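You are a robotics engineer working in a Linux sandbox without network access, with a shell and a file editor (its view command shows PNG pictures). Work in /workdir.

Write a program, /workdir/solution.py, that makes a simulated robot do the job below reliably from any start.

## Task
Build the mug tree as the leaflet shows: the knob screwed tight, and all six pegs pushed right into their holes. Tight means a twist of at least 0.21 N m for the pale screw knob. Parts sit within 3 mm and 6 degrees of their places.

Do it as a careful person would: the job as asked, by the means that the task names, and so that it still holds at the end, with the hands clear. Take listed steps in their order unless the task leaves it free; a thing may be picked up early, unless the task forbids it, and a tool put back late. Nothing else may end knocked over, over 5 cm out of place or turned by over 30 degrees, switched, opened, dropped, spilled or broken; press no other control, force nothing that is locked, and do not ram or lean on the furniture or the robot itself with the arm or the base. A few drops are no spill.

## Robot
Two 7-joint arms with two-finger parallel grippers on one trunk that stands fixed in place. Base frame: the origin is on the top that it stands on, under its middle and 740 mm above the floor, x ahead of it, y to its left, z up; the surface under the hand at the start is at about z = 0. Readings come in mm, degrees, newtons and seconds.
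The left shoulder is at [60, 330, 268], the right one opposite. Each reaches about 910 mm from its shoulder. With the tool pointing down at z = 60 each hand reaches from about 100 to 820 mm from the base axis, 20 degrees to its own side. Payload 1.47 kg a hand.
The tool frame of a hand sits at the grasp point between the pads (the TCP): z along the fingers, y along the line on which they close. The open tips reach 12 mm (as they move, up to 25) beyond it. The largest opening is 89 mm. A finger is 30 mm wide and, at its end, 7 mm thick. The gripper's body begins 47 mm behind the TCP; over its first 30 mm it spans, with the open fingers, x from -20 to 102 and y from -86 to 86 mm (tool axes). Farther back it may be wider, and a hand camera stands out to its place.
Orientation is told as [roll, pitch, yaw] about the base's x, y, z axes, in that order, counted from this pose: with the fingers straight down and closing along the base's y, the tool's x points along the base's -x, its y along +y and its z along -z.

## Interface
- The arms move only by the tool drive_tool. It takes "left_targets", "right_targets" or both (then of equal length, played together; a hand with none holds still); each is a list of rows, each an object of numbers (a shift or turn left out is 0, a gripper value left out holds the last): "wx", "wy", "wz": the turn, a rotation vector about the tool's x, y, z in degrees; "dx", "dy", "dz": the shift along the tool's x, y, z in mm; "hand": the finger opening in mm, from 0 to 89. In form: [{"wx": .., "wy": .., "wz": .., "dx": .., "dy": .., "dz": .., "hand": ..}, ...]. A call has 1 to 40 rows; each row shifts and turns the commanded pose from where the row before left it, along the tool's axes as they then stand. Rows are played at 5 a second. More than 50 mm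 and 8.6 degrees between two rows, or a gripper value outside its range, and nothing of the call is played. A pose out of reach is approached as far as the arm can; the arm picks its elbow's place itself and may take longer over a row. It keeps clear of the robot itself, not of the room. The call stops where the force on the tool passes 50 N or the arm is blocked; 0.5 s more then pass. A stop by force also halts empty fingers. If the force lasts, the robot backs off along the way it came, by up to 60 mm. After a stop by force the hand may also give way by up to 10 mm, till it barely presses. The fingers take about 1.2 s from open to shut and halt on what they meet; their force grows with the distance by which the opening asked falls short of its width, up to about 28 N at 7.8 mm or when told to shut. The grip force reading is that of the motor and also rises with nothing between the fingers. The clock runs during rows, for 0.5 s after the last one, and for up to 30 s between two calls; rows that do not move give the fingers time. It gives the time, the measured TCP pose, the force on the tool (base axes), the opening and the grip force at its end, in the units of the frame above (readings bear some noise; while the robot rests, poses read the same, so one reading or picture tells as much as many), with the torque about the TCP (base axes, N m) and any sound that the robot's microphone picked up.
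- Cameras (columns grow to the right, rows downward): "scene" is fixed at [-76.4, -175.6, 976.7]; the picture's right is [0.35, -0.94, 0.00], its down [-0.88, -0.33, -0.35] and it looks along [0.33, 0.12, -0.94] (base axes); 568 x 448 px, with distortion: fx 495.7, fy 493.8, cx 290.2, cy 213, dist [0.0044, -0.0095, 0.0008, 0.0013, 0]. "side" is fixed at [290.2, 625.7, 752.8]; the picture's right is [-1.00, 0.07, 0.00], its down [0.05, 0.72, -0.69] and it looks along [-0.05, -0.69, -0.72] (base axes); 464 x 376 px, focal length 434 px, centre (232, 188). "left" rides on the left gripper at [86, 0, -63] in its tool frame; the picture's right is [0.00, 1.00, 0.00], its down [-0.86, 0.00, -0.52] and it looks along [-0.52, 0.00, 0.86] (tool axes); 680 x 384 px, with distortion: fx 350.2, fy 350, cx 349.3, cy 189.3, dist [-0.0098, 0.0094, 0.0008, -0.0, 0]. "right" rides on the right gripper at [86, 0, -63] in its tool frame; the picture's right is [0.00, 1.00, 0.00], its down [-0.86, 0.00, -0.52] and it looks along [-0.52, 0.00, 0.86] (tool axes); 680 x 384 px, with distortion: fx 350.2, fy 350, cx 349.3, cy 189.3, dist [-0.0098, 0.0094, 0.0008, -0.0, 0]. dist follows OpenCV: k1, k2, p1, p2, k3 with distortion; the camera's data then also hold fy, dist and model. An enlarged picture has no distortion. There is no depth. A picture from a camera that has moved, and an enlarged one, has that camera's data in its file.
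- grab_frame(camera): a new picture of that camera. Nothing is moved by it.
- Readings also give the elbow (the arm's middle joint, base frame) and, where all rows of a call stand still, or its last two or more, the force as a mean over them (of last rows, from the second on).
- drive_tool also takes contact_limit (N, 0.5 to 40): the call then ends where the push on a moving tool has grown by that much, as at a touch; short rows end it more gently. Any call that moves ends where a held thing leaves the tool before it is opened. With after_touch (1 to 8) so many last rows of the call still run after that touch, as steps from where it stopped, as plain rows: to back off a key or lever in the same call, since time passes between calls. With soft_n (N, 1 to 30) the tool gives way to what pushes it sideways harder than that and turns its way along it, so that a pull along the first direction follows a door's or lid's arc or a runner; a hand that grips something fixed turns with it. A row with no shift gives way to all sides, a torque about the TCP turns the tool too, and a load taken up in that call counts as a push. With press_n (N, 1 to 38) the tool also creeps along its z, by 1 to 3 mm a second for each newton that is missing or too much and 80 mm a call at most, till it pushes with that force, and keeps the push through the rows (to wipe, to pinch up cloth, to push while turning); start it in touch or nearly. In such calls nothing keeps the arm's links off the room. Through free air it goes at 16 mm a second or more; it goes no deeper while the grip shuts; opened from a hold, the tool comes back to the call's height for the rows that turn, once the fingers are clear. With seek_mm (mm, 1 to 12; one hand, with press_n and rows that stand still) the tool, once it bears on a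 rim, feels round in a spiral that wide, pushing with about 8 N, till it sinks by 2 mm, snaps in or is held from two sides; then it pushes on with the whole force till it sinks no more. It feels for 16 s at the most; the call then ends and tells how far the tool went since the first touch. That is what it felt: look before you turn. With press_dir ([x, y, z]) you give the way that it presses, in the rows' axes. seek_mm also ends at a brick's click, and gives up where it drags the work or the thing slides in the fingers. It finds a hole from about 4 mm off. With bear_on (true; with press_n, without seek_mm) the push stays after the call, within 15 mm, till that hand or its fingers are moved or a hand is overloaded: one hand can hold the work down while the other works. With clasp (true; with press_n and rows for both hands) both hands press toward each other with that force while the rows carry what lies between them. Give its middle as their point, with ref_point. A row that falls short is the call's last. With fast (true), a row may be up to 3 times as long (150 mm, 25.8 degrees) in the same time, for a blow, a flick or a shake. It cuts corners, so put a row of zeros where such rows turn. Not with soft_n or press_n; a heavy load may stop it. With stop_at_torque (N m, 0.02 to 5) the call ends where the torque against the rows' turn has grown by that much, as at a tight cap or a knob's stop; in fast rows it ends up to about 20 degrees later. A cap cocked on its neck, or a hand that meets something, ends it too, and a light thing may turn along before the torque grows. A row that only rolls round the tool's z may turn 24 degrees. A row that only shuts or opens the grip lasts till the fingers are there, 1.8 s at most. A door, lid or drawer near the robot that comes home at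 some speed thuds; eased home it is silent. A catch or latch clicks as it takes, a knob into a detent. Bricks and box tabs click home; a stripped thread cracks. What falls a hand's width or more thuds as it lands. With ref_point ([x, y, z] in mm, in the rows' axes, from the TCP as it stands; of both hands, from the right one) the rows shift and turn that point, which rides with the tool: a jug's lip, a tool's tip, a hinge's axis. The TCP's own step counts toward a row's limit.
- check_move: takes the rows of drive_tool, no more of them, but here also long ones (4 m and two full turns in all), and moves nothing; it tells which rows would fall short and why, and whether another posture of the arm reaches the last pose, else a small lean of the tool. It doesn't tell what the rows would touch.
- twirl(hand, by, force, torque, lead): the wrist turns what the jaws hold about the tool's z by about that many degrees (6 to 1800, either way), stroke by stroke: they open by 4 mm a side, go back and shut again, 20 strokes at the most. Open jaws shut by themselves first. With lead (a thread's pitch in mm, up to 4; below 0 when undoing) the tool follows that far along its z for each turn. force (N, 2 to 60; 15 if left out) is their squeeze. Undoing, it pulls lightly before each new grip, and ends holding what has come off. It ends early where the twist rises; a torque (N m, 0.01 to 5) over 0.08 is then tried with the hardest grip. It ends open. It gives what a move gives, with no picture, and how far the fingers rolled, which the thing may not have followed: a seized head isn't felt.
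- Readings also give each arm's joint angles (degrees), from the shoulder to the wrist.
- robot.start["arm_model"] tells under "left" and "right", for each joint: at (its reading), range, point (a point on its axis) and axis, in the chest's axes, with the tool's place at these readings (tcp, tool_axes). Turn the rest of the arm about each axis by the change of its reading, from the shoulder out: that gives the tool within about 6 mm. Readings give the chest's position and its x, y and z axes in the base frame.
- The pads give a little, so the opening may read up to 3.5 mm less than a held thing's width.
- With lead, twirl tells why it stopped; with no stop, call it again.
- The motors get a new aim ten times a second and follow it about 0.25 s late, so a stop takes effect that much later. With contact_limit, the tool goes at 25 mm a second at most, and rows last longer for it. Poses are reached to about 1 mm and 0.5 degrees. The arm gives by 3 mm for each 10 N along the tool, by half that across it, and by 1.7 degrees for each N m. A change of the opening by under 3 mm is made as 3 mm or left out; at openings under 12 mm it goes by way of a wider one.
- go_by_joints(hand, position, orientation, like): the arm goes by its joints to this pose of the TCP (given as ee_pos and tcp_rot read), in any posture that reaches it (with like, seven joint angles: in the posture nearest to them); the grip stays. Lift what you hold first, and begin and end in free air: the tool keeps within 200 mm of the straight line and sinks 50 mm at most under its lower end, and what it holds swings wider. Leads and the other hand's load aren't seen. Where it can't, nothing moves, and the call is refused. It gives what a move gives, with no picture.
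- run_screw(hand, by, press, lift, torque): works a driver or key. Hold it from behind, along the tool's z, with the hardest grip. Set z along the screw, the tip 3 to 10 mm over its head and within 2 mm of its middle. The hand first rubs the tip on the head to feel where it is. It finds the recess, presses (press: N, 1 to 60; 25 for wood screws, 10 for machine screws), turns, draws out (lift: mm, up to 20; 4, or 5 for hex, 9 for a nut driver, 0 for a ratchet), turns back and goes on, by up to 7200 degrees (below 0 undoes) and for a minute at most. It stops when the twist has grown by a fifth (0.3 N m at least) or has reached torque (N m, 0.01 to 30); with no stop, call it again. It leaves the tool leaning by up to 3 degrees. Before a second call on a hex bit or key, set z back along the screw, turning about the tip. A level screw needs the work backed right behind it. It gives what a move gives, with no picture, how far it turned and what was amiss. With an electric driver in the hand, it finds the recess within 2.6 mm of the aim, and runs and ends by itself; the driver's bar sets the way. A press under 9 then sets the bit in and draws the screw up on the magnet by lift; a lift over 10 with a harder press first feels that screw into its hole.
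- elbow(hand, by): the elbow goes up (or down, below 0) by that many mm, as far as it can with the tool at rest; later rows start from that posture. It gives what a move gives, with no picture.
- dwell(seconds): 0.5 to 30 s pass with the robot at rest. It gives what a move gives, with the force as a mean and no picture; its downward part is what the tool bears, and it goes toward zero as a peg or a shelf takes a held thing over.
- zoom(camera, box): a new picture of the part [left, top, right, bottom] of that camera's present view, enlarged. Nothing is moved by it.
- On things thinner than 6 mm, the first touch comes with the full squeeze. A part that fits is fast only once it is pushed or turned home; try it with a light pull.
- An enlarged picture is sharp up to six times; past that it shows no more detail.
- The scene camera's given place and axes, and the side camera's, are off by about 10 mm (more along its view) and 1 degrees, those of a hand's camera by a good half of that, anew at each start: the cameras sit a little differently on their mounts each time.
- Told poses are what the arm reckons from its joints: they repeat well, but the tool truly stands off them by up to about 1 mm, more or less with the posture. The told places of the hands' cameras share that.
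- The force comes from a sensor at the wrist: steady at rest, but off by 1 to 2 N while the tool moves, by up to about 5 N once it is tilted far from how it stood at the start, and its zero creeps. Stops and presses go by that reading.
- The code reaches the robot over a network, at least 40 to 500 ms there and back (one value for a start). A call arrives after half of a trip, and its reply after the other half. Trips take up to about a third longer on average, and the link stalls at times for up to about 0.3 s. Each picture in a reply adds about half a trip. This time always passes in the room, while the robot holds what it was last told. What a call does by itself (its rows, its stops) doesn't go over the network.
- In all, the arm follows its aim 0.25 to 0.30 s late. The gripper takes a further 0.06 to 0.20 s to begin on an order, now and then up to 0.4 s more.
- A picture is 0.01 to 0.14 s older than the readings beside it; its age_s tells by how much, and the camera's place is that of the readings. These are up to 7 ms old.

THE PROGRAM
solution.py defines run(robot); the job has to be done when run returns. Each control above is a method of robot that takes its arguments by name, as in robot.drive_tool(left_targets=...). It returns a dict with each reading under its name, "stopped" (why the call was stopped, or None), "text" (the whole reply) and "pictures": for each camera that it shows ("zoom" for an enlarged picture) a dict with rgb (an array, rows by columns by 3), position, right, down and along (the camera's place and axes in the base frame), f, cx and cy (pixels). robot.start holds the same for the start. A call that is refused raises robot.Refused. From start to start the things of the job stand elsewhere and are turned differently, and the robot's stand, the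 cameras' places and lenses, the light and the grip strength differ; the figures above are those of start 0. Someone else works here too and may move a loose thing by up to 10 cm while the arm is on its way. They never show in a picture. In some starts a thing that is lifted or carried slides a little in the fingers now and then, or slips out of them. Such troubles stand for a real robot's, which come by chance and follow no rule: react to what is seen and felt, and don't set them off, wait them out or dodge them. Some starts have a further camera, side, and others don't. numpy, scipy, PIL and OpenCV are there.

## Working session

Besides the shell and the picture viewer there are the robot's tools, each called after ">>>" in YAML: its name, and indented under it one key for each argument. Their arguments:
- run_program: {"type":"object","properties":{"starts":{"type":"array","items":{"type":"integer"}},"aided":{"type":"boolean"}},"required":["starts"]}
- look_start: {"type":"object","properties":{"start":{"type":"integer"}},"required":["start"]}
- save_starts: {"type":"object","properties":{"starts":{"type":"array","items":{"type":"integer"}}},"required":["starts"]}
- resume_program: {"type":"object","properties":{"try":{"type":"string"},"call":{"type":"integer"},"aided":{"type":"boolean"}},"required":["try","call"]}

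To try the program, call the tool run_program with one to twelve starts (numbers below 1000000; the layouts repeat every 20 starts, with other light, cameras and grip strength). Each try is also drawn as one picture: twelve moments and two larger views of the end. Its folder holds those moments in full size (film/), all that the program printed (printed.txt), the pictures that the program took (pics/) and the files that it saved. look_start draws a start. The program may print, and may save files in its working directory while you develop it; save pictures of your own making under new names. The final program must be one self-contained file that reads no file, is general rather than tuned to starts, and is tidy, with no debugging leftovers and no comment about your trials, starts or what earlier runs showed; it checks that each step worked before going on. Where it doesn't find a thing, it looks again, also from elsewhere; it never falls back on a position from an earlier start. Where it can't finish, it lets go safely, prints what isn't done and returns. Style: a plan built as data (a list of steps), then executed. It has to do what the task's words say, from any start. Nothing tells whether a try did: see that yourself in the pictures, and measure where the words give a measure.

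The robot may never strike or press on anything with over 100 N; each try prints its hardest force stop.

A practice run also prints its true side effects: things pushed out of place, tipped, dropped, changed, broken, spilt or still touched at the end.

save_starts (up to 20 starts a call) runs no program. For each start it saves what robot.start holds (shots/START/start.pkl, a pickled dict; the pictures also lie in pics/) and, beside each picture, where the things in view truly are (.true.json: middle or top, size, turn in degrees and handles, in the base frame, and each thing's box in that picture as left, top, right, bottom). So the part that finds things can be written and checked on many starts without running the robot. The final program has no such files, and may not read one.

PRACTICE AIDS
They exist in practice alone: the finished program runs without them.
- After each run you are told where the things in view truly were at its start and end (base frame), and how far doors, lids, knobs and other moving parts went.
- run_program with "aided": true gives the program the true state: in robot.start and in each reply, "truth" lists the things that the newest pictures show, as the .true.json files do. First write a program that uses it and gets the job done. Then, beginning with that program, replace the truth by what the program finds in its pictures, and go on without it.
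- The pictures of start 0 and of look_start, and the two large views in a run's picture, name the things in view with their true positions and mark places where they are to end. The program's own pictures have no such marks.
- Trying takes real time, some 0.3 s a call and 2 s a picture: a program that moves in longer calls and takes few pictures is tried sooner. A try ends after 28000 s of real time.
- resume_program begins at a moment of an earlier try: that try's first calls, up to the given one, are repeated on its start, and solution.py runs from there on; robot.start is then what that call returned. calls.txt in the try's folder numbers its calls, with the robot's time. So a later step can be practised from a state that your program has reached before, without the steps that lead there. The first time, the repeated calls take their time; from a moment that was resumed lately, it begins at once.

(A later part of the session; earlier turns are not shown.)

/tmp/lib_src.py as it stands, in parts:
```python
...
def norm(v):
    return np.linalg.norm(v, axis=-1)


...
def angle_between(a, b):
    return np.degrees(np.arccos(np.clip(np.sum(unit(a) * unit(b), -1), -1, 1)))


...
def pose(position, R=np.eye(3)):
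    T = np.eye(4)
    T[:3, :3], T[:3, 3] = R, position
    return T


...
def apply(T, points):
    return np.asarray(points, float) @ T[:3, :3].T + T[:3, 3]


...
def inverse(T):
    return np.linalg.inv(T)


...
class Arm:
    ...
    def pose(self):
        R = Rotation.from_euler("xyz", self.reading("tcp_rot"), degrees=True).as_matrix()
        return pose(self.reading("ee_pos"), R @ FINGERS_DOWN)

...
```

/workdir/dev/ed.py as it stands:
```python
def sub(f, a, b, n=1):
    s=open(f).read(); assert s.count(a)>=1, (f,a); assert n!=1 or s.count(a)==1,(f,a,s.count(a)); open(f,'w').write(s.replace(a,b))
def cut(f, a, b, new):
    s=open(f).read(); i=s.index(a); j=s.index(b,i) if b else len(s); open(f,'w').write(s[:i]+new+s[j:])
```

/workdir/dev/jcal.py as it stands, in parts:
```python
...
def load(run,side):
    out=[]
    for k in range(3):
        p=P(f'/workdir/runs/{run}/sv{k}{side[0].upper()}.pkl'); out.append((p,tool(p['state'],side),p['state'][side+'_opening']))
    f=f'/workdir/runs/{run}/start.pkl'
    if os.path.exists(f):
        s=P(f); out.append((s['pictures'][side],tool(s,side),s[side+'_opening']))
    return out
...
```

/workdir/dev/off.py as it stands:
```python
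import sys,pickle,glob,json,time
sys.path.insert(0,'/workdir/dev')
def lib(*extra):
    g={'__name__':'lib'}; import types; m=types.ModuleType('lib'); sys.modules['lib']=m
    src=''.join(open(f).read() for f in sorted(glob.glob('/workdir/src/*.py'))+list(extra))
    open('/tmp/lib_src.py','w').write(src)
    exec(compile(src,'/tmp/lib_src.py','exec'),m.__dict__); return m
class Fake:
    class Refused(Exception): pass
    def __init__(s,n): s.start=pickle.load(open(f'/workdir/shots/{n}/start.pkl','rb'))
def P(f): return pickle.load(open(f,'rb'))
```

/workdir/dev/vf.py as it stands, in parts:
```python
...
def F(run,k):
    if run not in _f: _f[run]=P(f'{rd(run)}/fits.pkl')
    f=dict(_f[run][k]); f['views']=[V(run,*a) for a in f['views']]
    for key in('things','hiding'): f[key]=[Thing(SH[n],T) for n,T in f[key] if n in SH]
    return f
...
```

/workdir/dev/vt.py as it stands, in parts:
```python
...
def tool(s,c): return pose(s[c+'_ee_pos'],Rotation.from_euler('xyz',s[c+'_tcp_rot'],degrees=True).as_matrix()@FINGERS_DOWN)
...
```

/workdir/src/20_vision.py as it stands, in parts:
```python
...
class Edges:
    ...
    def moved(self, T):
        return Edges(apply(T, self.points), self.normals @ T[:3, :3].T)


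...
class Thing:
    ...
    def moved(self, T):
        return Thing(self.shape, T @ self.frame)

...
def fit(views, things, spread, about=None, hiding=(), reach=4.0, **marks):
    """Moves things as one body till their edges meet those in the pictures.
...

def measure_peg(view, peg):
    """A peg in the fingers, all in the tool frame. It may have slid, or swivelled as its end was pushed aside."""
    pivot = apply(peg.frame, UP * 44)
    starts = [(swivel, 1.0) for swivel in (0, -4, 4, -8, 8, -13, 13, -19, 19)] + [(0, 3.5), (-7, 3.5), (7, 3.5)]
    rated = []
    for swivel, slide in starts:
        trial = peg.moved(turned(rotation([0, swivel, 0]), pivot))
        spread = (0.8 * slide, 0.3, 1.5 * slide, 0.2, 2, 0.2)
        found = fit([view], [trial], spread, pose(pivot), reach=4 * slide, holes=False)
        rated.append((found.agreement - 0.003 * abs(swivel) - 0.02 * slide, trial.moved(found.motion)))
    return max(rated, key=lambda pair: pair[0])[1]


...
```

```bash
cd /workdir && python3 - <<'E'
import sys; sys.path.insert(0,'dev')
from ed import *
sub('src/20_vision.py','def measure_peg(view, peg):','''def measure_held(view, load):
    """A part in the fingers, all in the tool frame, and how well the view agrees. It may have slid far, or swivelled."""
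    def attempt(trial, shift, swivel, reach, doubt):
        found = fit([view], [trial], (shift, 0.3, shift, 0.2, swivel, 0.2), reach=reach, holes=False)
        return found.agreement * min(found.count / 30, 1) - doubt, trial.moved(found.motion)

    rated = [attempt(load, 1.5, 0.2, 3, 0)]
    rated += [attempt(load.moved(pose(-slide * load.axis)), 4, 0.2, 9, 0.04) for slide in (0, 10, 20, 30, 40)]
    rated.append(attempt(max(rated, key=lambda pair: pair[0])[1], 4, 6, 6, 0.14))
    return max(rated, key=lambda pair: pair[0])[::-1]


def measure_peg(view, peg):''')
E
cat > dev/t25.py <<'E'
import sys,re; sys.path.insert(0,'/workdir/dev')
from vf import *
np.set_printoptions(precision=1,sign=' ')
for run in sorted(glob.glob('/workdir/runs/0*')):
    if not os.path.exists(run+'/fits.pkl') or not re.search(sys.argv[1],run): continue
    seen=set()
    for line in open(run+'/log.txt'):
        m=re.search(r"fit#(\d+) (\S*measure_load) v\[([\d, ]+)\] \['(\w+)'\]",line)
        if not m or m.group(3) in seen or m.group(4)=='peg': continue
        seen.add(m.group(3))
        f=F(run,int(m.group(1))); load=f['things'][0]
        for v in f['views']:
            d=P(f'{run}/v{v.n:03d}.pkl'); tool=d['tool']
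            ts=[t for t in d['truth'] if t['name'].endswith(m.group(4)) and norm(np.array(t['centre'])-tool[:3,3])<70]
            c=apply(inverse(tool),ts[0]['centre']) if ts else None
            t0=time.time(); res=[measure_held(v,load.moved(pose(s*load.axis))) for s in (0,13,27)]
            print(os.path.basename(run)[:11],v.n,m.group(4),'prior',load.middle,'true',c,'|',' '.join('%s%.0f/%.2f'%(r.middle,angle_between(r.axis,load.axis),a) for r,a in res),'%.1fs'%((time.time()-t0)/3))
E
python3 dev/t25.py '020|017_start(1|3)$|019'
```

```text
017_start1 9 hub prior [  1.6   0.   12.1] true [ 3.  -0.2 11.4] | [ 1.5 -0.2 12.2]0/0.98 [-0.6 -0.   3.6]0/0.95 [-1.  -0.1  5.8]0/0.96 0.1s
017_start1 10 hub prior [  1.6   0.   12.1] true [ 2.7 -0.2 11.4] | [ 1.7 -0.1 12.2]0/0.98 [-0.9  0.   4.1]0/0.97 [-1.  -0.   5.8]0/0.96 0.1s
017_start1 14 spacer prior [-1.   0.  14.3] true [  1.5   0.3  11.3] | [  0.3   0.1  11.8]0/0.92 [  0.4   0.1  11.8]0/0.89 [  0.4   0.1  11.7]0/0.88 0.1s
017_start1 15 spacer prior [-1.   0.  14.3] true [  1.7   0.4  11.1] | [  0.5   0.1  11.7]0/0.98 [  0.6   0.1  11.6]0/0.94 [  0.6   0.1  11.6]0/0.94 0.1s
017_start1 19 hub prior [  0.9   0.   11.9] true [ 2.6 -0.3 11.6] | [ 0.7 -0.1 12.1]0/1.00 [ 0.7 -0.1 12.1]0/0.96 [ 0.7 -0.1 12.1]0/0.96 0.1s
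017_start1 20 hub prior [  0.9   0.   11.9] true [  1.4   0.2  11.4] | [ 0.8 -0.1 12. ]0/1.00 [ 0.8 -0.1 11.9]0/0.96 [-1.8  0.1  6. ]0/0.91 0.1s
017_start1 28 collar prior [  0.7   0.   15.9] true [  1.1   0.3  15.6] | [ 1.6 -0.1 14.8]0/0.95 [ 1.7 -0.1 14.7]0/0.93 [ 1.8 -0.1 14.7]0/0.93 0.1s
017_start1 29 collar prior [  0.7   0.   15.9] true [  1.1   0.3  15.4] | [ 1.8 -0.  14.7]0/0.97 [ 1.8 -0.  14.7]0/0.93 [ 1.8 -0.  14.6]0/0.93 0.1s
017_start1 33 knob prior [ 0.7 -0.  11.2] true [  0.3   0.5  10.5] | [  0.6   0.1  10.9]0/1.00 [  0.6   0.2  10.8]0/0.96 [  0.7   0.2  10.8]0/0.96 0.1s
017_start1 34 knob prior [ 0.7 -0.  11.2] true [  0.3   0.1  10.9] | [  0.5   0.1  11. ]0/1.00 [  0.6   0.   11. ]0/0.96 [  0.6   0.   10.9]0/0.96 0.1s
017_start3 9 hub prior [  2.    0.   11.6] true [  2.8   0.2  10.6] | [ 1.7 -0.1 11.4]0/1.00 [ 1.7 -0.1 11.3]0/0.96 [ 1.7 -0.1 11.3]0/0.96 0.1s
017_start3 10 hub prior [  2.    0.   11.6] true [  3.1   0.3  10. ] | [ 1.8 -0.1 11.2]0/1.00 [ 1.8 -0.1 11.2]0/0.96 [ 1.8 -0.1 11.1]0/0.96 0.1s
017_start3 14 spacer prior [  1.6   0.   13.6] true [  2.5   0.3  12.5] | [ 1.7 -0.1 13. ]0/0.91 [ 1.7 -0.1 13. ]0/0.85 [-16.9  -0.1 -13.3]0/0.91 0.1s
017_start3 15 spacer prior [  1.6   0.   13.6] true [ 3.  -0.1 12.3] | [ 1.7 -0.1 12.9]0/0.93 [ 1.8 -0.1 12.9]0/0.92 [ 1.8 -0.1 12.8]0/0.92 0.1s
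017_start3 25 hub prior [  2.    0.   12.5] true [ 6.7 -0.3 14.6] | [ 5.6 -0.  14.2]0/1.00 [ 5.6 -0.1 14.3]0/0.96 [ 5.6 -0.  14.2]0/0.96 0.1s
017_start3 26 hub prior [  2.    0.   12.5] true [  6.    0.3  14.7] | [ 5.6 -0.  14.5]0/0.98 [ 5.6 -0.1 14.5]0/0.94 [ 5.6 -0.  14.5]0/0.94 0.1s
017_start3 32 collar prior [  0.2   0.   15.8] true [-0.4  0.4 15.1] | [ 0.7 -0.1 14.8]0/0.94 [ 0.7 -0.1 14.8]0/0.91 [ 0.7 -0.1 14.7]0/0.91 0.1s
017_start3 33 collar prior [  0.2   0.   15.8] true [  0.4   0.5  15.2] | [ 0.9 -0.  14.6]0/0.95 [ 1.  -0.  14.5]0/0.93 [ 0.9 -0.  14.5]0/0.93 0.1s
017_start3 37 knob prior [  1.5   0.   11.9] true [ 0.7 -0.4 12.2] | [ 1.1 -0.  11.7]0/1.00 [ 1.2 -0.  11.6]0/0.96 [ 1.2 -0.  11.7]0/0.96 0.1s
017_start3 38 knob prior [  1.5   0.   11.9] true [  1.5   0.3  12.3] | [ 1.3 -0.1 11.4]0/1.00 [ 1.4 -0.1 11.4]0/0.96 [ 1.4 -0.1 11.3]0/0.96 0.1s
019_start10 9 hub prior [ 1.7 -0.  11. ] true [  3.1   1.   10.5] | [ 1.  -0.  11.5]0/1.00 [-0.6  0.1  3.9]0/0.96 [-0.6  0.1  3.9]0/0.96 0.1s
019_start10 10 hub prior [ 1.7 -0.  11. ] true [  2.    0.   10.1] | [ 1.  -0.  11.4]0/1.00 [ 1.  -0.  11.5]0/0.96 [ 1.  -0.  11.5]0/0.96 0.1s
019_start28 9 hub prior [  0.4   0.   12.6] true [  3.2   0.1  10.8] | [ 1.3 -0.1 10.8]0/1.00 [ 1.5 -0.1 10.5]0/0.96 [ 1.5 -0.1 10.5]0/0.96 0.1s
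019_start28 10 hub prior [  0.4   0.   12.6] true [  3.4   0.4  11.2] | [ 1.5 -0.1 10.6]0/1.00 [ 1.6 -0.1 10.3]0/0.96 [ 1.7 -0.1 10.2]0/0.96 0.1s
019_start5 9 hub prior [  1.    0.   12.4] true [  3.2   0.6  10. ] | [ 1.9 -0.1 10.8]0/1.00 [ 2.  -0.1 10.5]0/0.96 [ 2.  -0.1 10.5]0/0.96 0.1s
019_start5 10 hub prior [  1.    0.   12.4] true [  2.4   0.3  10.9] | [  1.8   0.   10.9]0/1.00 [  1.9   0.   10.7]0/0.96 [ 1.9 -0.  10.6]0/0.96 0.1s
019_start8 9 hub prior [  1.7   0.   12.2] true [  2.7   0.3  10.4] | [ 1.5 -0.2 12.5]0/1.00 [ 1.5 -0.2 12.5]0/0.96 [ 1.5 -0.2 12.6]0/0.96 0.1s
019_start8 10 hub prior [  1.7   0.   12.2] true [  3.1   0.1  11.6] | [ 1.7 -0.2 12.2]0/1.00 [ 1.7 -0.2 12.2]0/0.96 [ 1.7 -0.2 12.2]0/0.96 0.1s
020_start41 9 hub prior [ 1.8 -0.  10.5] true [16.1 -0.2 30.7] | [14.6 -0.1 31. ]0/0.96 [14.6 -0.1 31. ]0/0.96 [14.6 -0.1 31. ]0/0.96 0.1s
020_start41 10 hub prior [ 1.8 -0.  10.5] true [16.4 -0.4 30.5] | [ 14.5   0.   31.1]0/0.88 [ 14.5   0.   31.1]0/0.88 [ 14.5   0.   31.1]0/0.88 0.1s
020_start41 11 hub prior [ 3.6 -0.1 13. ] true [ 13.    0.6  25.7] | [ 11.6   0.7  25.9]1/0.71 [ 11.6   0.7  25.8]1/0.72 [-12.3  -0.   -6.4]0/0.66 0.1s
020_start41 12 hub prior [ 3.6 -0.1 13. ] true [13.2 -0.2 26.2] | [10.1 -0.1 28.9]0/0.71 [-13.2  -0.   -5.6]0/0.69 [-12.6   0.   -6.2]0/0.65 0.1s
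020_start44 9 hub prior [ 0.1 -0.  13. ] true [  1.4   0.   13. ] | [ 0.3 -0.2 13.8]0/1.00 [ 0.3 -0.2 13.9]0/0.94 [-2.2 -0.1  7.7]0/0.96 0.1s
020_start44 10 hub prior [ 0.1 -0.  13. ] true [  0.9   0.   12.7] | [ 0.3 -0.1 13.8]0/0.97 [ 0.2 -0.1 13.8]0/0.93 [ 0.3 -0.2 13.8]0/0.93 0.1s
020_start44 14 spacer prior [  0.7   0.   13.8] true [ 2.3 -0.5 13.2] | [ 0.5 -0.2 14.5]0/0.90 [ 0.4 -0.2 14.5]0/0.86 [ 0.4 -0.2 14.5]0/0.86 0.1s
020_start44 15 spacer prior [  0.7   0.   13.8] true [ 1.3 -0.8 13.5] | [ 0.6 -0.2 14.2]0/0.89 [ 0.5 -0.2 14.4]0/0.85 [-18.3  -0.  -11.6]0/0.99 0.1s
020_start44 19 hub prior [ 1.7 -0.  12. ] true [  3.7   0.6  15.1] | [ 3.3 -0.2 16.1]0/0.97 [ 1.1  0.   8.5]0/0.94 [ 0.9  0.   8.8]0/0.94 0.1s
020_start44 20 hub prior [ 1.7 -0.  12. ] true [  3.9   0.7  15.6] | [ 3.2 -0.1 16.2]0/0.98 [ 0.3 -0.  11.2]0/0.83 [ 3.2 -0.1 16.2]0/0.94 0.1s
020_start44 26 collar prior [  0.5   0.   16. ] true [  0.8   0.5  15.6] | [  1.6   0.   15. ]0/1.00 [  1.8   0.   14.8]0/0.96 [  1.7   0.   14.8]0/0.96 0.1s
020_start44 27 collar prior [  0.5   0.   16. ] true [  0.7   0.6  16.3] | [ 2.  -0.  14.5]0/1.00 [ 2.1 -0.  14.3]0/0.96 [ 2.2 -0.  14.2]0/0.96 0.1s
020_start44 31 knob prior [-1.   0.  16.2] true [-0.9  0.2 17.2] | [-1.   0.1 16.8]0/1.00 [-0.7  0.2 16.6]0/0.96 [-0.8  0.1 16.7]0/0.96 0.1s
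020_start44 34 knob prior [-0.2  0.  11.4] true [-0.2 -0.  11.9] | [  0.6   0.1  10.7]0/1.00 [  0.6   0.1  10.6]0/0.96 [  0.7   0.1  10.6]0/0.96 0.1s
020_start44 35 knob prior [-0.2  0.  11.4] true [  0.2   0.4  11.2] | [  0.5   0.1  10.7]0/1.00 [  0.6   0.1  10.7]0/0.96 [  0.6   0.1  10.7]0/0.96 0.1s
020_start53 17 hub prior [ 0.5 -0.  11.8] true [  3.3   0.   10. ] | [ 1.4 -0.1 10.8]0/1.00 [ 1.6 -0.1 10.5]0/0.96 [ 1.6 -0.1 10.4]0/0.96 0.1s
020_start53 18 hub prior [ 0.5 -0.  11.8] true [ 3.   0.3  9.9] | [ 1.5 -0.  10.6]0/1.00 [ 1.7 -0.1 10.3]0/0.96 [ 1.7 -0.1 10.3]0/0.96 0.1s
020_start53 22 spacer prior [ 0.7 -0.  13.4] true [  3.    0.3  12.3] | [ 1.4 -0.  12.3]0/0.90 [ 1.6 -0.  12.1]0/0.90 [ 1.6 -0.  12.1]0/0.90 0.2s
020_start53 23 spacer prior [ 0.7 -0.  13.4] true [ 2.5 -0.3 11.8] | [ 1.5 -0.1 12.2]0/0.95 [ 1.7 -0.1 12. ]0/0.91 [ 1.7 -0.1 12. ]0/0.91 0.2s
020_start53 27 hub prior [ 4.1 -0.  10.3] true [ 6.2  0.2  9.3] | [ 1.9 -0.2 13.5]0/0.68 [ 2.2 -0.   4.2]0/0.96 [ 2.3 -0.   4.1]0/0.96 0.1s
020_start53 28 hub prior [ 4.1 -0.  10.3] true [ 6.3  0.5  8.8] | [ 3.   0.1  8.2]8/0.71 [ 3.1  0.1  8. ]8/0.74 [ 2.5 -0.1  4. ]0/0.94 0.1s
020_start53 29 hub prior [ 3.4  0.1  6.8] true [ 5.9 -0.6  8.7] | [ 3.6  0.   6.9]0/0.88 [ 5.8 -0.1 -3.4]0/0.88 [ 3.8  0.   6.8]0/0.86 0.1s
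020_start53 30 hub prior [ 3.4  0.1  6.8] true [ 5.5  0.7  8.7] | [ 3.8 -0.   6.7]0/0.85 [ 4.7 -0.   4.4]3/0.86 [ 4.8 -0.   4.3]3/0.86 0.1s
020_start53 31 hub prior [ 5.6 -0.   2.4] true [ 6.1 -0.1  8.5] | [ 5.6 -0.   2.5]0/1.00 [ 5.6 -0.   2.4]0/0.96 [ 5.7 -0.   2.3]0/0.96 0.1s
020_start53 32 hub prior [ 5.6 -0.   2.4] true [ 6.   0.2  8.7] | [ 5.7 -0.   2.3]0/1.00 [ 5.7 -0.   2.2]0/0.96 [ 5.8 -0.   2.1]0/0.96 0.1s
020_start53 33 hub prior [ 5.6  0.   2.4] true [ 6.1  0.2  8.5] | [ 5.4  0.   3. ]0/0.97 [ 4.9 -0.   3.7]0/0.91 [ 5.3  0.   3. ]0/0.93 0.1s
020_start53 34 hub prior [ 5.6  0.   2.4] true [ 5.6  0.1  7.9] | [ 5.6  0.   2.7]0/1.00 [ 5.4  0.   3.1]0/0.96 [ 5.5  0.   2.9]0/0.96 0.1s
020_start53 35 hub prior [ 5.5  0.   2.9] true [ 6.2 -0.1  8.1] | [ 5.3 -0.   3.5]0/0.95 [ 4.9  0.   4.1]0/0.88 [ 5.2  0.   3.7]0/0.91 0.1s
020_start53 36 hub prior [ 5.5  0.   2.9] true [ 6.2  0.   8.1] | [ 5.4  0.   3.3]0/0.97 [ 5.1  0.1  3.9]0/0.96 [ 5.2  0.   3.6]0/0.96 0.1s
020_start53 37 hub prior [ 5.3  0.   3.5] true [ 6.4 -0.8  7.5] | [ 4.9  0.   4.4]0/0.95 [ 6.3 -0.   1.4]4/0.84 [ 4.9  0.   4.5]0/0.89 0.1s
020_start53 38 hub prior [ 5.3  0.   3.5] true [ 6.2  0.7  7.8] | [ 5.3  0.   3.8]0/0.92 [ 5.   0.   4.3]0/0.91 [ 5.   0.1  4.3]0/0.89 0.1s
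020_start53 39 hub prior [ 6.8 -0.1  0.4] true [ 6.9  0.1  7.4] | [ 6.7 -0.1  0.8]0/0.97 [ 6.6 -0.1  1. ]0/0.96 [ 6.5 -0.1  1.1]0/0.96 0.1s
020_start53 40 hub prior [ 6.8 -0.1  0.4] true [ 6.6  0.1  7.1] | [ 6.7 -0.1  0.7]0/1.00 [ 6.8 -0.1  0.5]0/0.96 [ 6.9 -0.1  0.5]0/0.96 0.1s
020_start53 41 hub prior [ 6.7 -0.1  0.8] true [ 7.2 -0.3  6.8] | [ 6.7 -0.1  1.2]0/0.97 [ 6.9 -0.1  1. ]0/0.93 [ 6.9 -0.1  0.9]0/0.93 0.1s
020_start53 42 hub prior [ 6.7 -0.1  0.8] true [ 7.1  0.2  7. ] | [ 6.7 -0.1  1.1]0/1.00 [ 6.9 -0.1  0.9]0/0.96 [ 6.9 -0.1  0.8]0/0.96 0.1s
020_start53 43 hub prior [ 6.7 -0.1  1.2] true [ 7.1 -0.2  6.8] | [ 6.5 -0.   2.1]0/0.97 [ 6.4 -0.   2.2]0/0.96 [ 6.3 -0.   2.5]0/0.96 0.1s
```

```bash
cd /workdir; wc -l src/*.py; cat src/00_head.py src/10_arm.py
```

```text
   125 src/00_head.py
   282 src/10_arm.py
   463 src/20_vision.py
   213 src/25_find.py
   148 src/30_room.py
   207 src/40_bench.py
   251 src/50_hands.py
   402 src/60_tree.py
    42 src/70_plan.py
  2133 total
"""Builds the mug tree: hub, spacer, hub, collar and knob on the rod, then six pegs.

Lengths are in mm, angles in degrees, poses are 4 x 4 matrices in the base frame.
"""
import contextlib
import copy
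import itertools
from dataclasses import dataclass, field
from functools import cached_property

import cv2
import numpy as np
from scipy.spatial.transform import Rotation


class Trouble(Exception):
    """A step did not go as planned."""


class Lost(Trouble):
    """Something is not where it was thought to be."""


class Misjudged(Trouble):
    """Seen from near, a thing is turned otherwise than was planned for."""


class NoWay(Trouble):
    """An arm cannot get to where it is needed."""


# ---------------------------------------------------------------- geometry

UP = np.array([0.0, 0.0, 1.0])
FINGERS_DOWN = np.diag([-1.0, 1.0, -1.0])


def norm(v):
    return np.linalg.norm(v, axis=-1)


def unit(v):
    v = np.asarray(v, float)
    return v / (norm(v)[..., None] + 1e-12)


def wrap(angle, period=360.0):
    return (angle + period / 2) % period - period / 2


def bearing(v):
    return np.degrees(np.arctan2(v[..., 1], v[..., 0]))


def heading(angle, rise=0.0):
    """The unit vector with this bearing and this rise over the horizontal."""
    a, r = np.radians(angle), np.radians(rise)
    return np.stack([np.cos(a) * np.cos(r), np.sin(a) * np.cos(r), np.sin(r) + 0 * a], -1)


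def angle_between(a, b):
    return np.degrees(np.arccos(np.clip(np.sum(unit(a) * unit(b), -1), -1, 1)))


def rotation(vector):
    """Matrices of rotation vectors."""
    vector = np.asarray(vector, float)
    matrices = Rotation.from_rotvec(vector.reshape(-1, 3), degrees=True).as_matrix()
    return matrices.reshape(vector.shape[:-1] + (3, 3))


def rotation_vector(R):
    return Rotation.from_matrix(R.reshape(-1, 3, 3)).as_rotvec(degrees=True).reshape(R.shape[:-2] + (3,))


def swing(a, b):
    """The least rotation that takes direction a to direction b."""
    return rotation(unit(np.cross(a, b) + 1e-9 * across(a)) * angle_between(a, b))


def across(v):
    """A unit vector at right angles to v, level where that is defined."""
    side = np.cross(UP, unit(v))
    return unit(side) if norm(side) > 1e-3 else np.array([0.0, 1.0, 0.0])


def attitude(yaw, lean=0.0):
    """Fingers down, leaning with the camera's side low (lean > 0), then turned by yaw."""
    return rotation(UP * yaw) @ rotation([0.0, -lean, 0.0]) @ FINGERS_DOWN


def pose(position, R=np.eye(3)):
    T = np.eye(4)
    T[:3, :3], T[:3, 3] = R, position
    return T


def pose_with(point, at, R):
    """The pose of orientation R that has the tool's `point` at `at`."""
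    return pose(np.asarray(at, float) - R @ np.asarray(point, float), R)


def apply(T, points):
    return np.asarray(points, float) @ T[:3, :3].T + T[:3, 3]


def shifted(T, shift):
    return pose(T[:3, 3] + shift, T[:3, :3])


def backed(T, distance):
    return shifted(T, -distance * T[:3, 2])


def turned(R, centre):
    """The motion that rotates by R about a point."""
    return pose(centre - R @ centre, R)


def upright(position, yaw=0.0):
    return pose(position, rotation(UP * yaw))


def inverse(T):
    return np.linalg.inv(T)


# ---------------------------------------------------------------- arms

ROW_SHIFT, ROW_TURN, ROWS_A_CALL = 45.0, 8.0, 40
WIDE_OPEN, EMPTY = 89.0, 4.0
CAMERA_PLACE = np.array([86.0, 0.0, -63.0])
CAMERA_AXES = rotation([0.0, -31.218, 0.0]) @ rotation(UP * 90)


def fingertip_reach(opening):
    """How far the fingertips stand beyond the TCP; they swing on links of 55 mm."""
    return np.sqrt(55.0 ** 2 - (opening / 2 - 8.93) ** 2) - 31.5


def hand_balls(opening):
    """Balls (x, y, z, radius in the tool frame) that cover a hand."""
    half, tip = opening / 2, fingertip_reach(opening)
    balls = [(86, 0, -63, 24), (52, 0, -78, 14), (0, 0, -68, 21), (0, 0, -140, 44), (0, 0, -185, 48), (0, 0, -245, 58)]
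    for s in (-1, 1):
        balls += [(x, s * (half + 3.5), tip - 4, 4.5) for x in (-11, 0, 11)]
        balls += [(x, s * (half + 6), tip - 21, 8) for x in (-7, 7)]
        balls += [(0, s * (half + 12), tip - 40, 15), (0, s * (half + 25), tip - 60, 17),
                  (0, s * 32, -68, 21), (0, s * 18, -103, 37)]
    return np.array(balls, float)


def line(start, goal, count):
    """Poses along the straight way from start to goal, without the start."""
    s = np.arange(1, count + 1)[:, None] / count
    path = np.tile(np.eye(4), (count, 1, 1))
    path[:, :3, 3] = start[:3, 3] + s * (goal[:3, 3] - start[:3, 3])
    path[:, :3, :3] = rotation(s * rotation_vector(goal[:3, :3] @ start[:3, :3].T)) @ start[:3, :3]
    return path


def lengths(start, path):
    """The shift and the turn of each step of a path."""
    before = np.concatenate([start[None], path[:-1]])
    turn = rotation_vector(path[:, :3, :3] @ before[:, :3, :3].transpose(0, 2, 1))
    return norm(path[:, :3, 3] - before[:, :3, 3]), norm(turn)


def resample(start, path, step=ROW_SHIFT, turn=ROW_TURN):
    """The same way in steps of at most this size, with a gentle start and end."""
    shifts, turns = lengths(start, path)
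    run = np.r_[0, np.cumsum(np.maximum(shifts / step, turns / turn) + 1e-9)]
    ease = min(0.3, run[-1] / 2) if run[-1] * np.max(step) > 30 else 0.0
    marks = np.linspace(ease, run[-1] - ease, int(np.ceil(run[-1] - 2 * ease)) + 1)
    marks = np.r_[marks, run[-1]] if ease else marks[1:]
    poses = np.concatenate([start[None], path])
    index = np.clip(np.searchsorted(run, marks) - 1, 0, len(path) - 1)
    s = ((marks - run[index]) / (run[index + 1] - run[index]))[:, None]
    a, b = poses[index], poses[index + 1]
    out = a.copy()
    out[:, :3, 3] += s * (b[:, :3, 3] - a[:, :3, 3])
    out[:, :3, :3] = rotation(s * rotation_vector(b[:, :3, :3] @ a[:, :3, :3].transpose(0, 2, 1))) @ a[:, :3, :3]
    return out


def rows_for(start, path, opening=None):
    """A path as rows of drive_tool."""
    rows = []
    for before, after in zip([start, *path], path):
        step = inverse(before) @ after
        values = np.r_[step[:3, 3], rotation_vector(step[:3, :3])]
        rows.append({key: round(float(v), 4) for key, v in zip(("dx", "dy", "dz", "wx", "wy", "wz"), values)})
        if opening is not None:
            rows[-1]["hand"] = float(opening)
    return rows


class Linkage:
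    """The joints of one arm. Works on many postures at once."""

    def __init__(self, start, side):
        model = start["arm_model"][side]
        chest = pose(start["chest position"], np.array(start["chest axes"]).T)
        self.zero = np.array(model["at"])
        self.low, self.high = np.array(model["range"]).T
        self.points = apply(chest, model["point"])
        self.axes = unit(np.array(model["axis"]) @ chest[:3, :3].T)
        self.tool = chest @ pose(model["tcp"], np.array(model["tool_axes"]).T)
        self.shoulder = self.points[1]
        self.skew = np.cross(np.eye(3), self.axes[:, None])

    def forward(self, joints):
        """The tool's poses, and a point on each joint's axis and its direction."""
        angle = np.radians(joints - self.zero)[..., None, None]
        turns = np.eye(3) + np.sin(angle) * self.skew + (1 - np.cos(angle)) * (self.skew @ self.skew)
        R, t = np.tile(np.eye(3), (len(joints), 1, 1)), np.zeros((len(joints), 3))
        points, axes = np.empty((2, len(joints), 7, 3))
        for i in range(7):
            points[:, i], axes[:, i] = R @ self.points[i] + t, R @ self.axes[i]
            R = R @ turns[:, i]
            t = points[:, i] - R @ self.points[i]
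        T = np.tile(np.eye(4), (len(joints), 1, 1))
        T[:, :3, :3], T[:, :3, 3] = R @ self.tool[:3, :3], R @ self.tool[:3, 3] + t
        return T, points, axes

    def follow(self, joints, paths):
        """The postures along paths, by least joint motion as the robot does it, and how far each falls short."""
        joints = np.broadcast_to(joints, (len(paths), 7)).astype(float)
        postures, short = [], []
        for goal in paths.transpose(1, 0, 2, 3):
            for _ in range(3):
                T, points, axes = self.forward(joints)
                turn = np.radians(rotation_vector(goal[:, :3, :3] @ T[:, :3, :3].transpose(0, 2, 1)))
                error = np.c_[(goal[:, :3, 3] - T[:, :3, 3]) / 300, turn]
                J = np.concatenate([np.cross(axes, T[:, None, :3, 3] - points) / 300, axes], -1)
                step = J @ np.linalg.solve(J.transpose(0, 2, 1) @ J + 1e-4 * np.eye(6), error[..., None])
                joints = np.clip(joints + np.clip(np.degrees(step[..., 0]), -25, 25), self.low, self.high)
            postures.append(joints)
            short.append(300 * norm(error))
        return np.stack(postures, 1), np.stack(short, 1)

    def balls(self, joints):
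        """Balls that cover the wrist, the forearm and (the last four) the upper arm."""
        _, points, axes = self.forward(joints)
        wrist, elbow = points[:, 5], points[:, 3]
        back = axes[:, 4] * np.sign(np.sum(axes[:, 4] * (elbow - wrist), -1))[:, None]
        centres = [wrist + back * d for d in (0, 70, 140, 210, 280)]
        centres += [self.shoulder + (elbow - self.shoulder) * s for s in (1.0, 0.66, 0.33, 0.0)]
        radii = np.broadcast_to([64, 60, 56, 54, 58, 72, 62, 66, 72], (len(joints), 9))
        return np.concatenate([np.stack(centres, 1), radii[..., None]], -1)


class Arm:
    """One arm: its readings, the pose it was last told to take, and its moves.

    `load` is the thing in its fingers, in the tool frame. `duty` tells what keeps it where it is, if anything.
    """

    def __init__(self, rig, side):
        self.rig, self.side = rig, side
        self.linkage = Linkage(rig.robot.start, side)
        self.aim = self.pose
        self.load = self.duty = None

    def reading(self, name):
        return np.array(self.rig.readings[f"{self.side}_{name}"], float)

    @property
    def pose(self):
        R = Rotation.from_euler("xyz", self.reading("tcp_rot"), degrees=True).as_matrix()
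        return pose(self.reading("ee_pos"), R @ FINGERS_DOWN)

    @property
    def joints(self):
        return self.reading("joint angles")

    @property
    def opening(self):
        return float(self.reading("opening"))

    @property
    def force(self):
        return self.reading("contact_force")

    @property
    def twist(self):
        return -float(self.reading("ft_torque") @ self.pose[:3, 2])

    @property
    def carried(self):
        """The load in the base frame."""
        return self.load.moved(self.pose)

    def balls(self):
        """Balls that cover the arm, the hand and its load as they stand."""
        hand = np.concatenate([hand_balls(self.opening)] + ([self.load.balls()] if self.load else []))
        return np.r_[np.c_[apply(self.pose, hand[:, :3]), hand[:, 3]], self.linkage.balls(self.joints[None])[0]]

    def drive(self, rows, **options):
        """Plays rows, and makes sure that the load is still there. Returns the robot's reply."""
        opening = self.opening
        reply = self.rig.call("drive_tool", **{f"{self.side}_targets": rows}, **options)
        if self.load and self.opening < max(opening - 3, EMPTY):
            self.rig.call("dwell", seconds=1.0)
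            if self.opening < EMPTY:
                name, self.load, self.aim = self.load.shape.name, None, self.pose
                raise Lost(f"the {name} slipped out of the fingers")
        return reply

    def follow(self, path, opening=None, pushing=False, **options):
        """Drives along poses. Returns why the robot stopped short, or None.

        A tool that is `pushing` is meant to stand off its aim.
        """
        for first in range(0, len(path), ROWS_A_CALL):
            part = path[first:first + ROWS_A_CALL]
            reply = self.drive(rows_for(self.aim, part, opening), **options)
            on_course = pushing or self.is_at(part[-1])
            self.aim = part[-1] if on_course and not reply["stopped"] else self.pose
            if reply["stopped"]:
                return reply["stopped"]
        return None

    def is_at(self, T, within=4.0):
        shift, turn = lengths(self.pose, T[None])
        return shift[0] < within and turn[0] < within / 2

    def move(self, goal, step=ROW_SHIFT, **options):
        return self.follow(resample(self.aim, goal[None], step), **options)

    def steer(self, goal, step=ROW_SHIFT, **options):
        """Moves by as much as the measured pose is off the goal, which makes up for friction in the joints."""
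        return self.move(goal @ inverse(self.pose) @ self.aim, step, **options)

    def roll(self, angle, opening, step=23.5, lead=0.0, **options):
        """Sets the fingers, then turns about the tool's z, going along it by `lead` for each full turn."""
        parts = np.linspace(0, angle, int(np.ceil(abs(angle) / step)) + 1)
        return self.follow(np.array([self.aim @ upright(UP * lead * a / 360, a) for a in parts]), opening, **options)

    def roll_room(self, way):
        """How far the tool can still roll that way (+1 or -1) before the wrist nears its end."""
        path = np.array([self.aim @ upright(0, way * angle) for angle in range(0, 361, 10)])
        wrist = np.abs(self.linkage.follow(self.joints, path[None])[0][0, :, 6])
        beyond = (wrist[1:] > self.linkage.high[6] - 12) & (np.diff(wrist) >= 0)
        return 10.0 * np.argmax(np.r_[beyond, True])

    def rest(self, rows=3):
        """Stands still, which gives the force as a mean."""
        self.follow(np.array([self.aim] * rows), pushing=True)
        return self.force

    def set_fingers(self, opening):
        self.follow(self.aim[None], opening, pushing=True)
        return self.opening

    def release(self, opening):
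        self.load = self.duty = None
        self.set_fingers(opening)

    def bear_down(self, force):
        """Presses straight down, and goes on doing so while the other hand works."""
        self.drive([{"dz": 0.0}] * 2, press_n=force, press_dir=(-self.pose[2, :3]).tolist(), bear_on=True)
        self.aim = self.pose

    @property
    def crooked(self):
        """Whether the elbow has wandered far to one side, as it does over many moves."""
        return abs(self.joints[2]) > 25

    def straighten(self):
        """Brings a crooked arm back to a plain posture at the same pose. Needs free air round it."""
        if self.crooked and not self.load:
            plain = np.array([0, -35, 0, 120, 0, 90, self.joints[6]])
            start = self.linkage.forward(plain[None])[0][0]
            like = self.linkage.follow(plain, line(start, self.aim, 12)[None])[0][0, -1]
            with contextlib.suppress(Trouble):
                self.rig.call("go_by_joints", hand=self.side, position=self.reading("ee_pos").tolist(),
                              orientation=self.reading("tcp_rot").tolist(), like=like.tolist())
            self.aim = self.pose

    def can_follow(self, path):
        """Asks the robot itself, which knows its own body best."""
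        rows = rows_for(self.aim, resample(self.aim, path, 100, 20)[:ROWS_A_CALL])
        try:
            return "would fall short" not in self.rig.robot.check_move(**{f"{self.side}_targets": rows})["text"]
        except self.rig.robot.Refused:
            return True


class Rig:
    """The robot with its newest readings."""

    def __init__(self, robot):
        self.robot = robot
        self.readings = dict(robot.start)
        self.arms = [Arm(self, side) for side in ("left", "right")]

    def call(self, control, **arguments):
        try:
            reply = getattr(self.robot, control)(**arguments)
        except self.robot.Refused as refusal:
            raise Trouble(f"{control} was refused: {refusal}") from refusal
        self.readings.update(reply)
        return reply

    def other(self, arm):
        return self.arms[arm is self.arms[0]]
```

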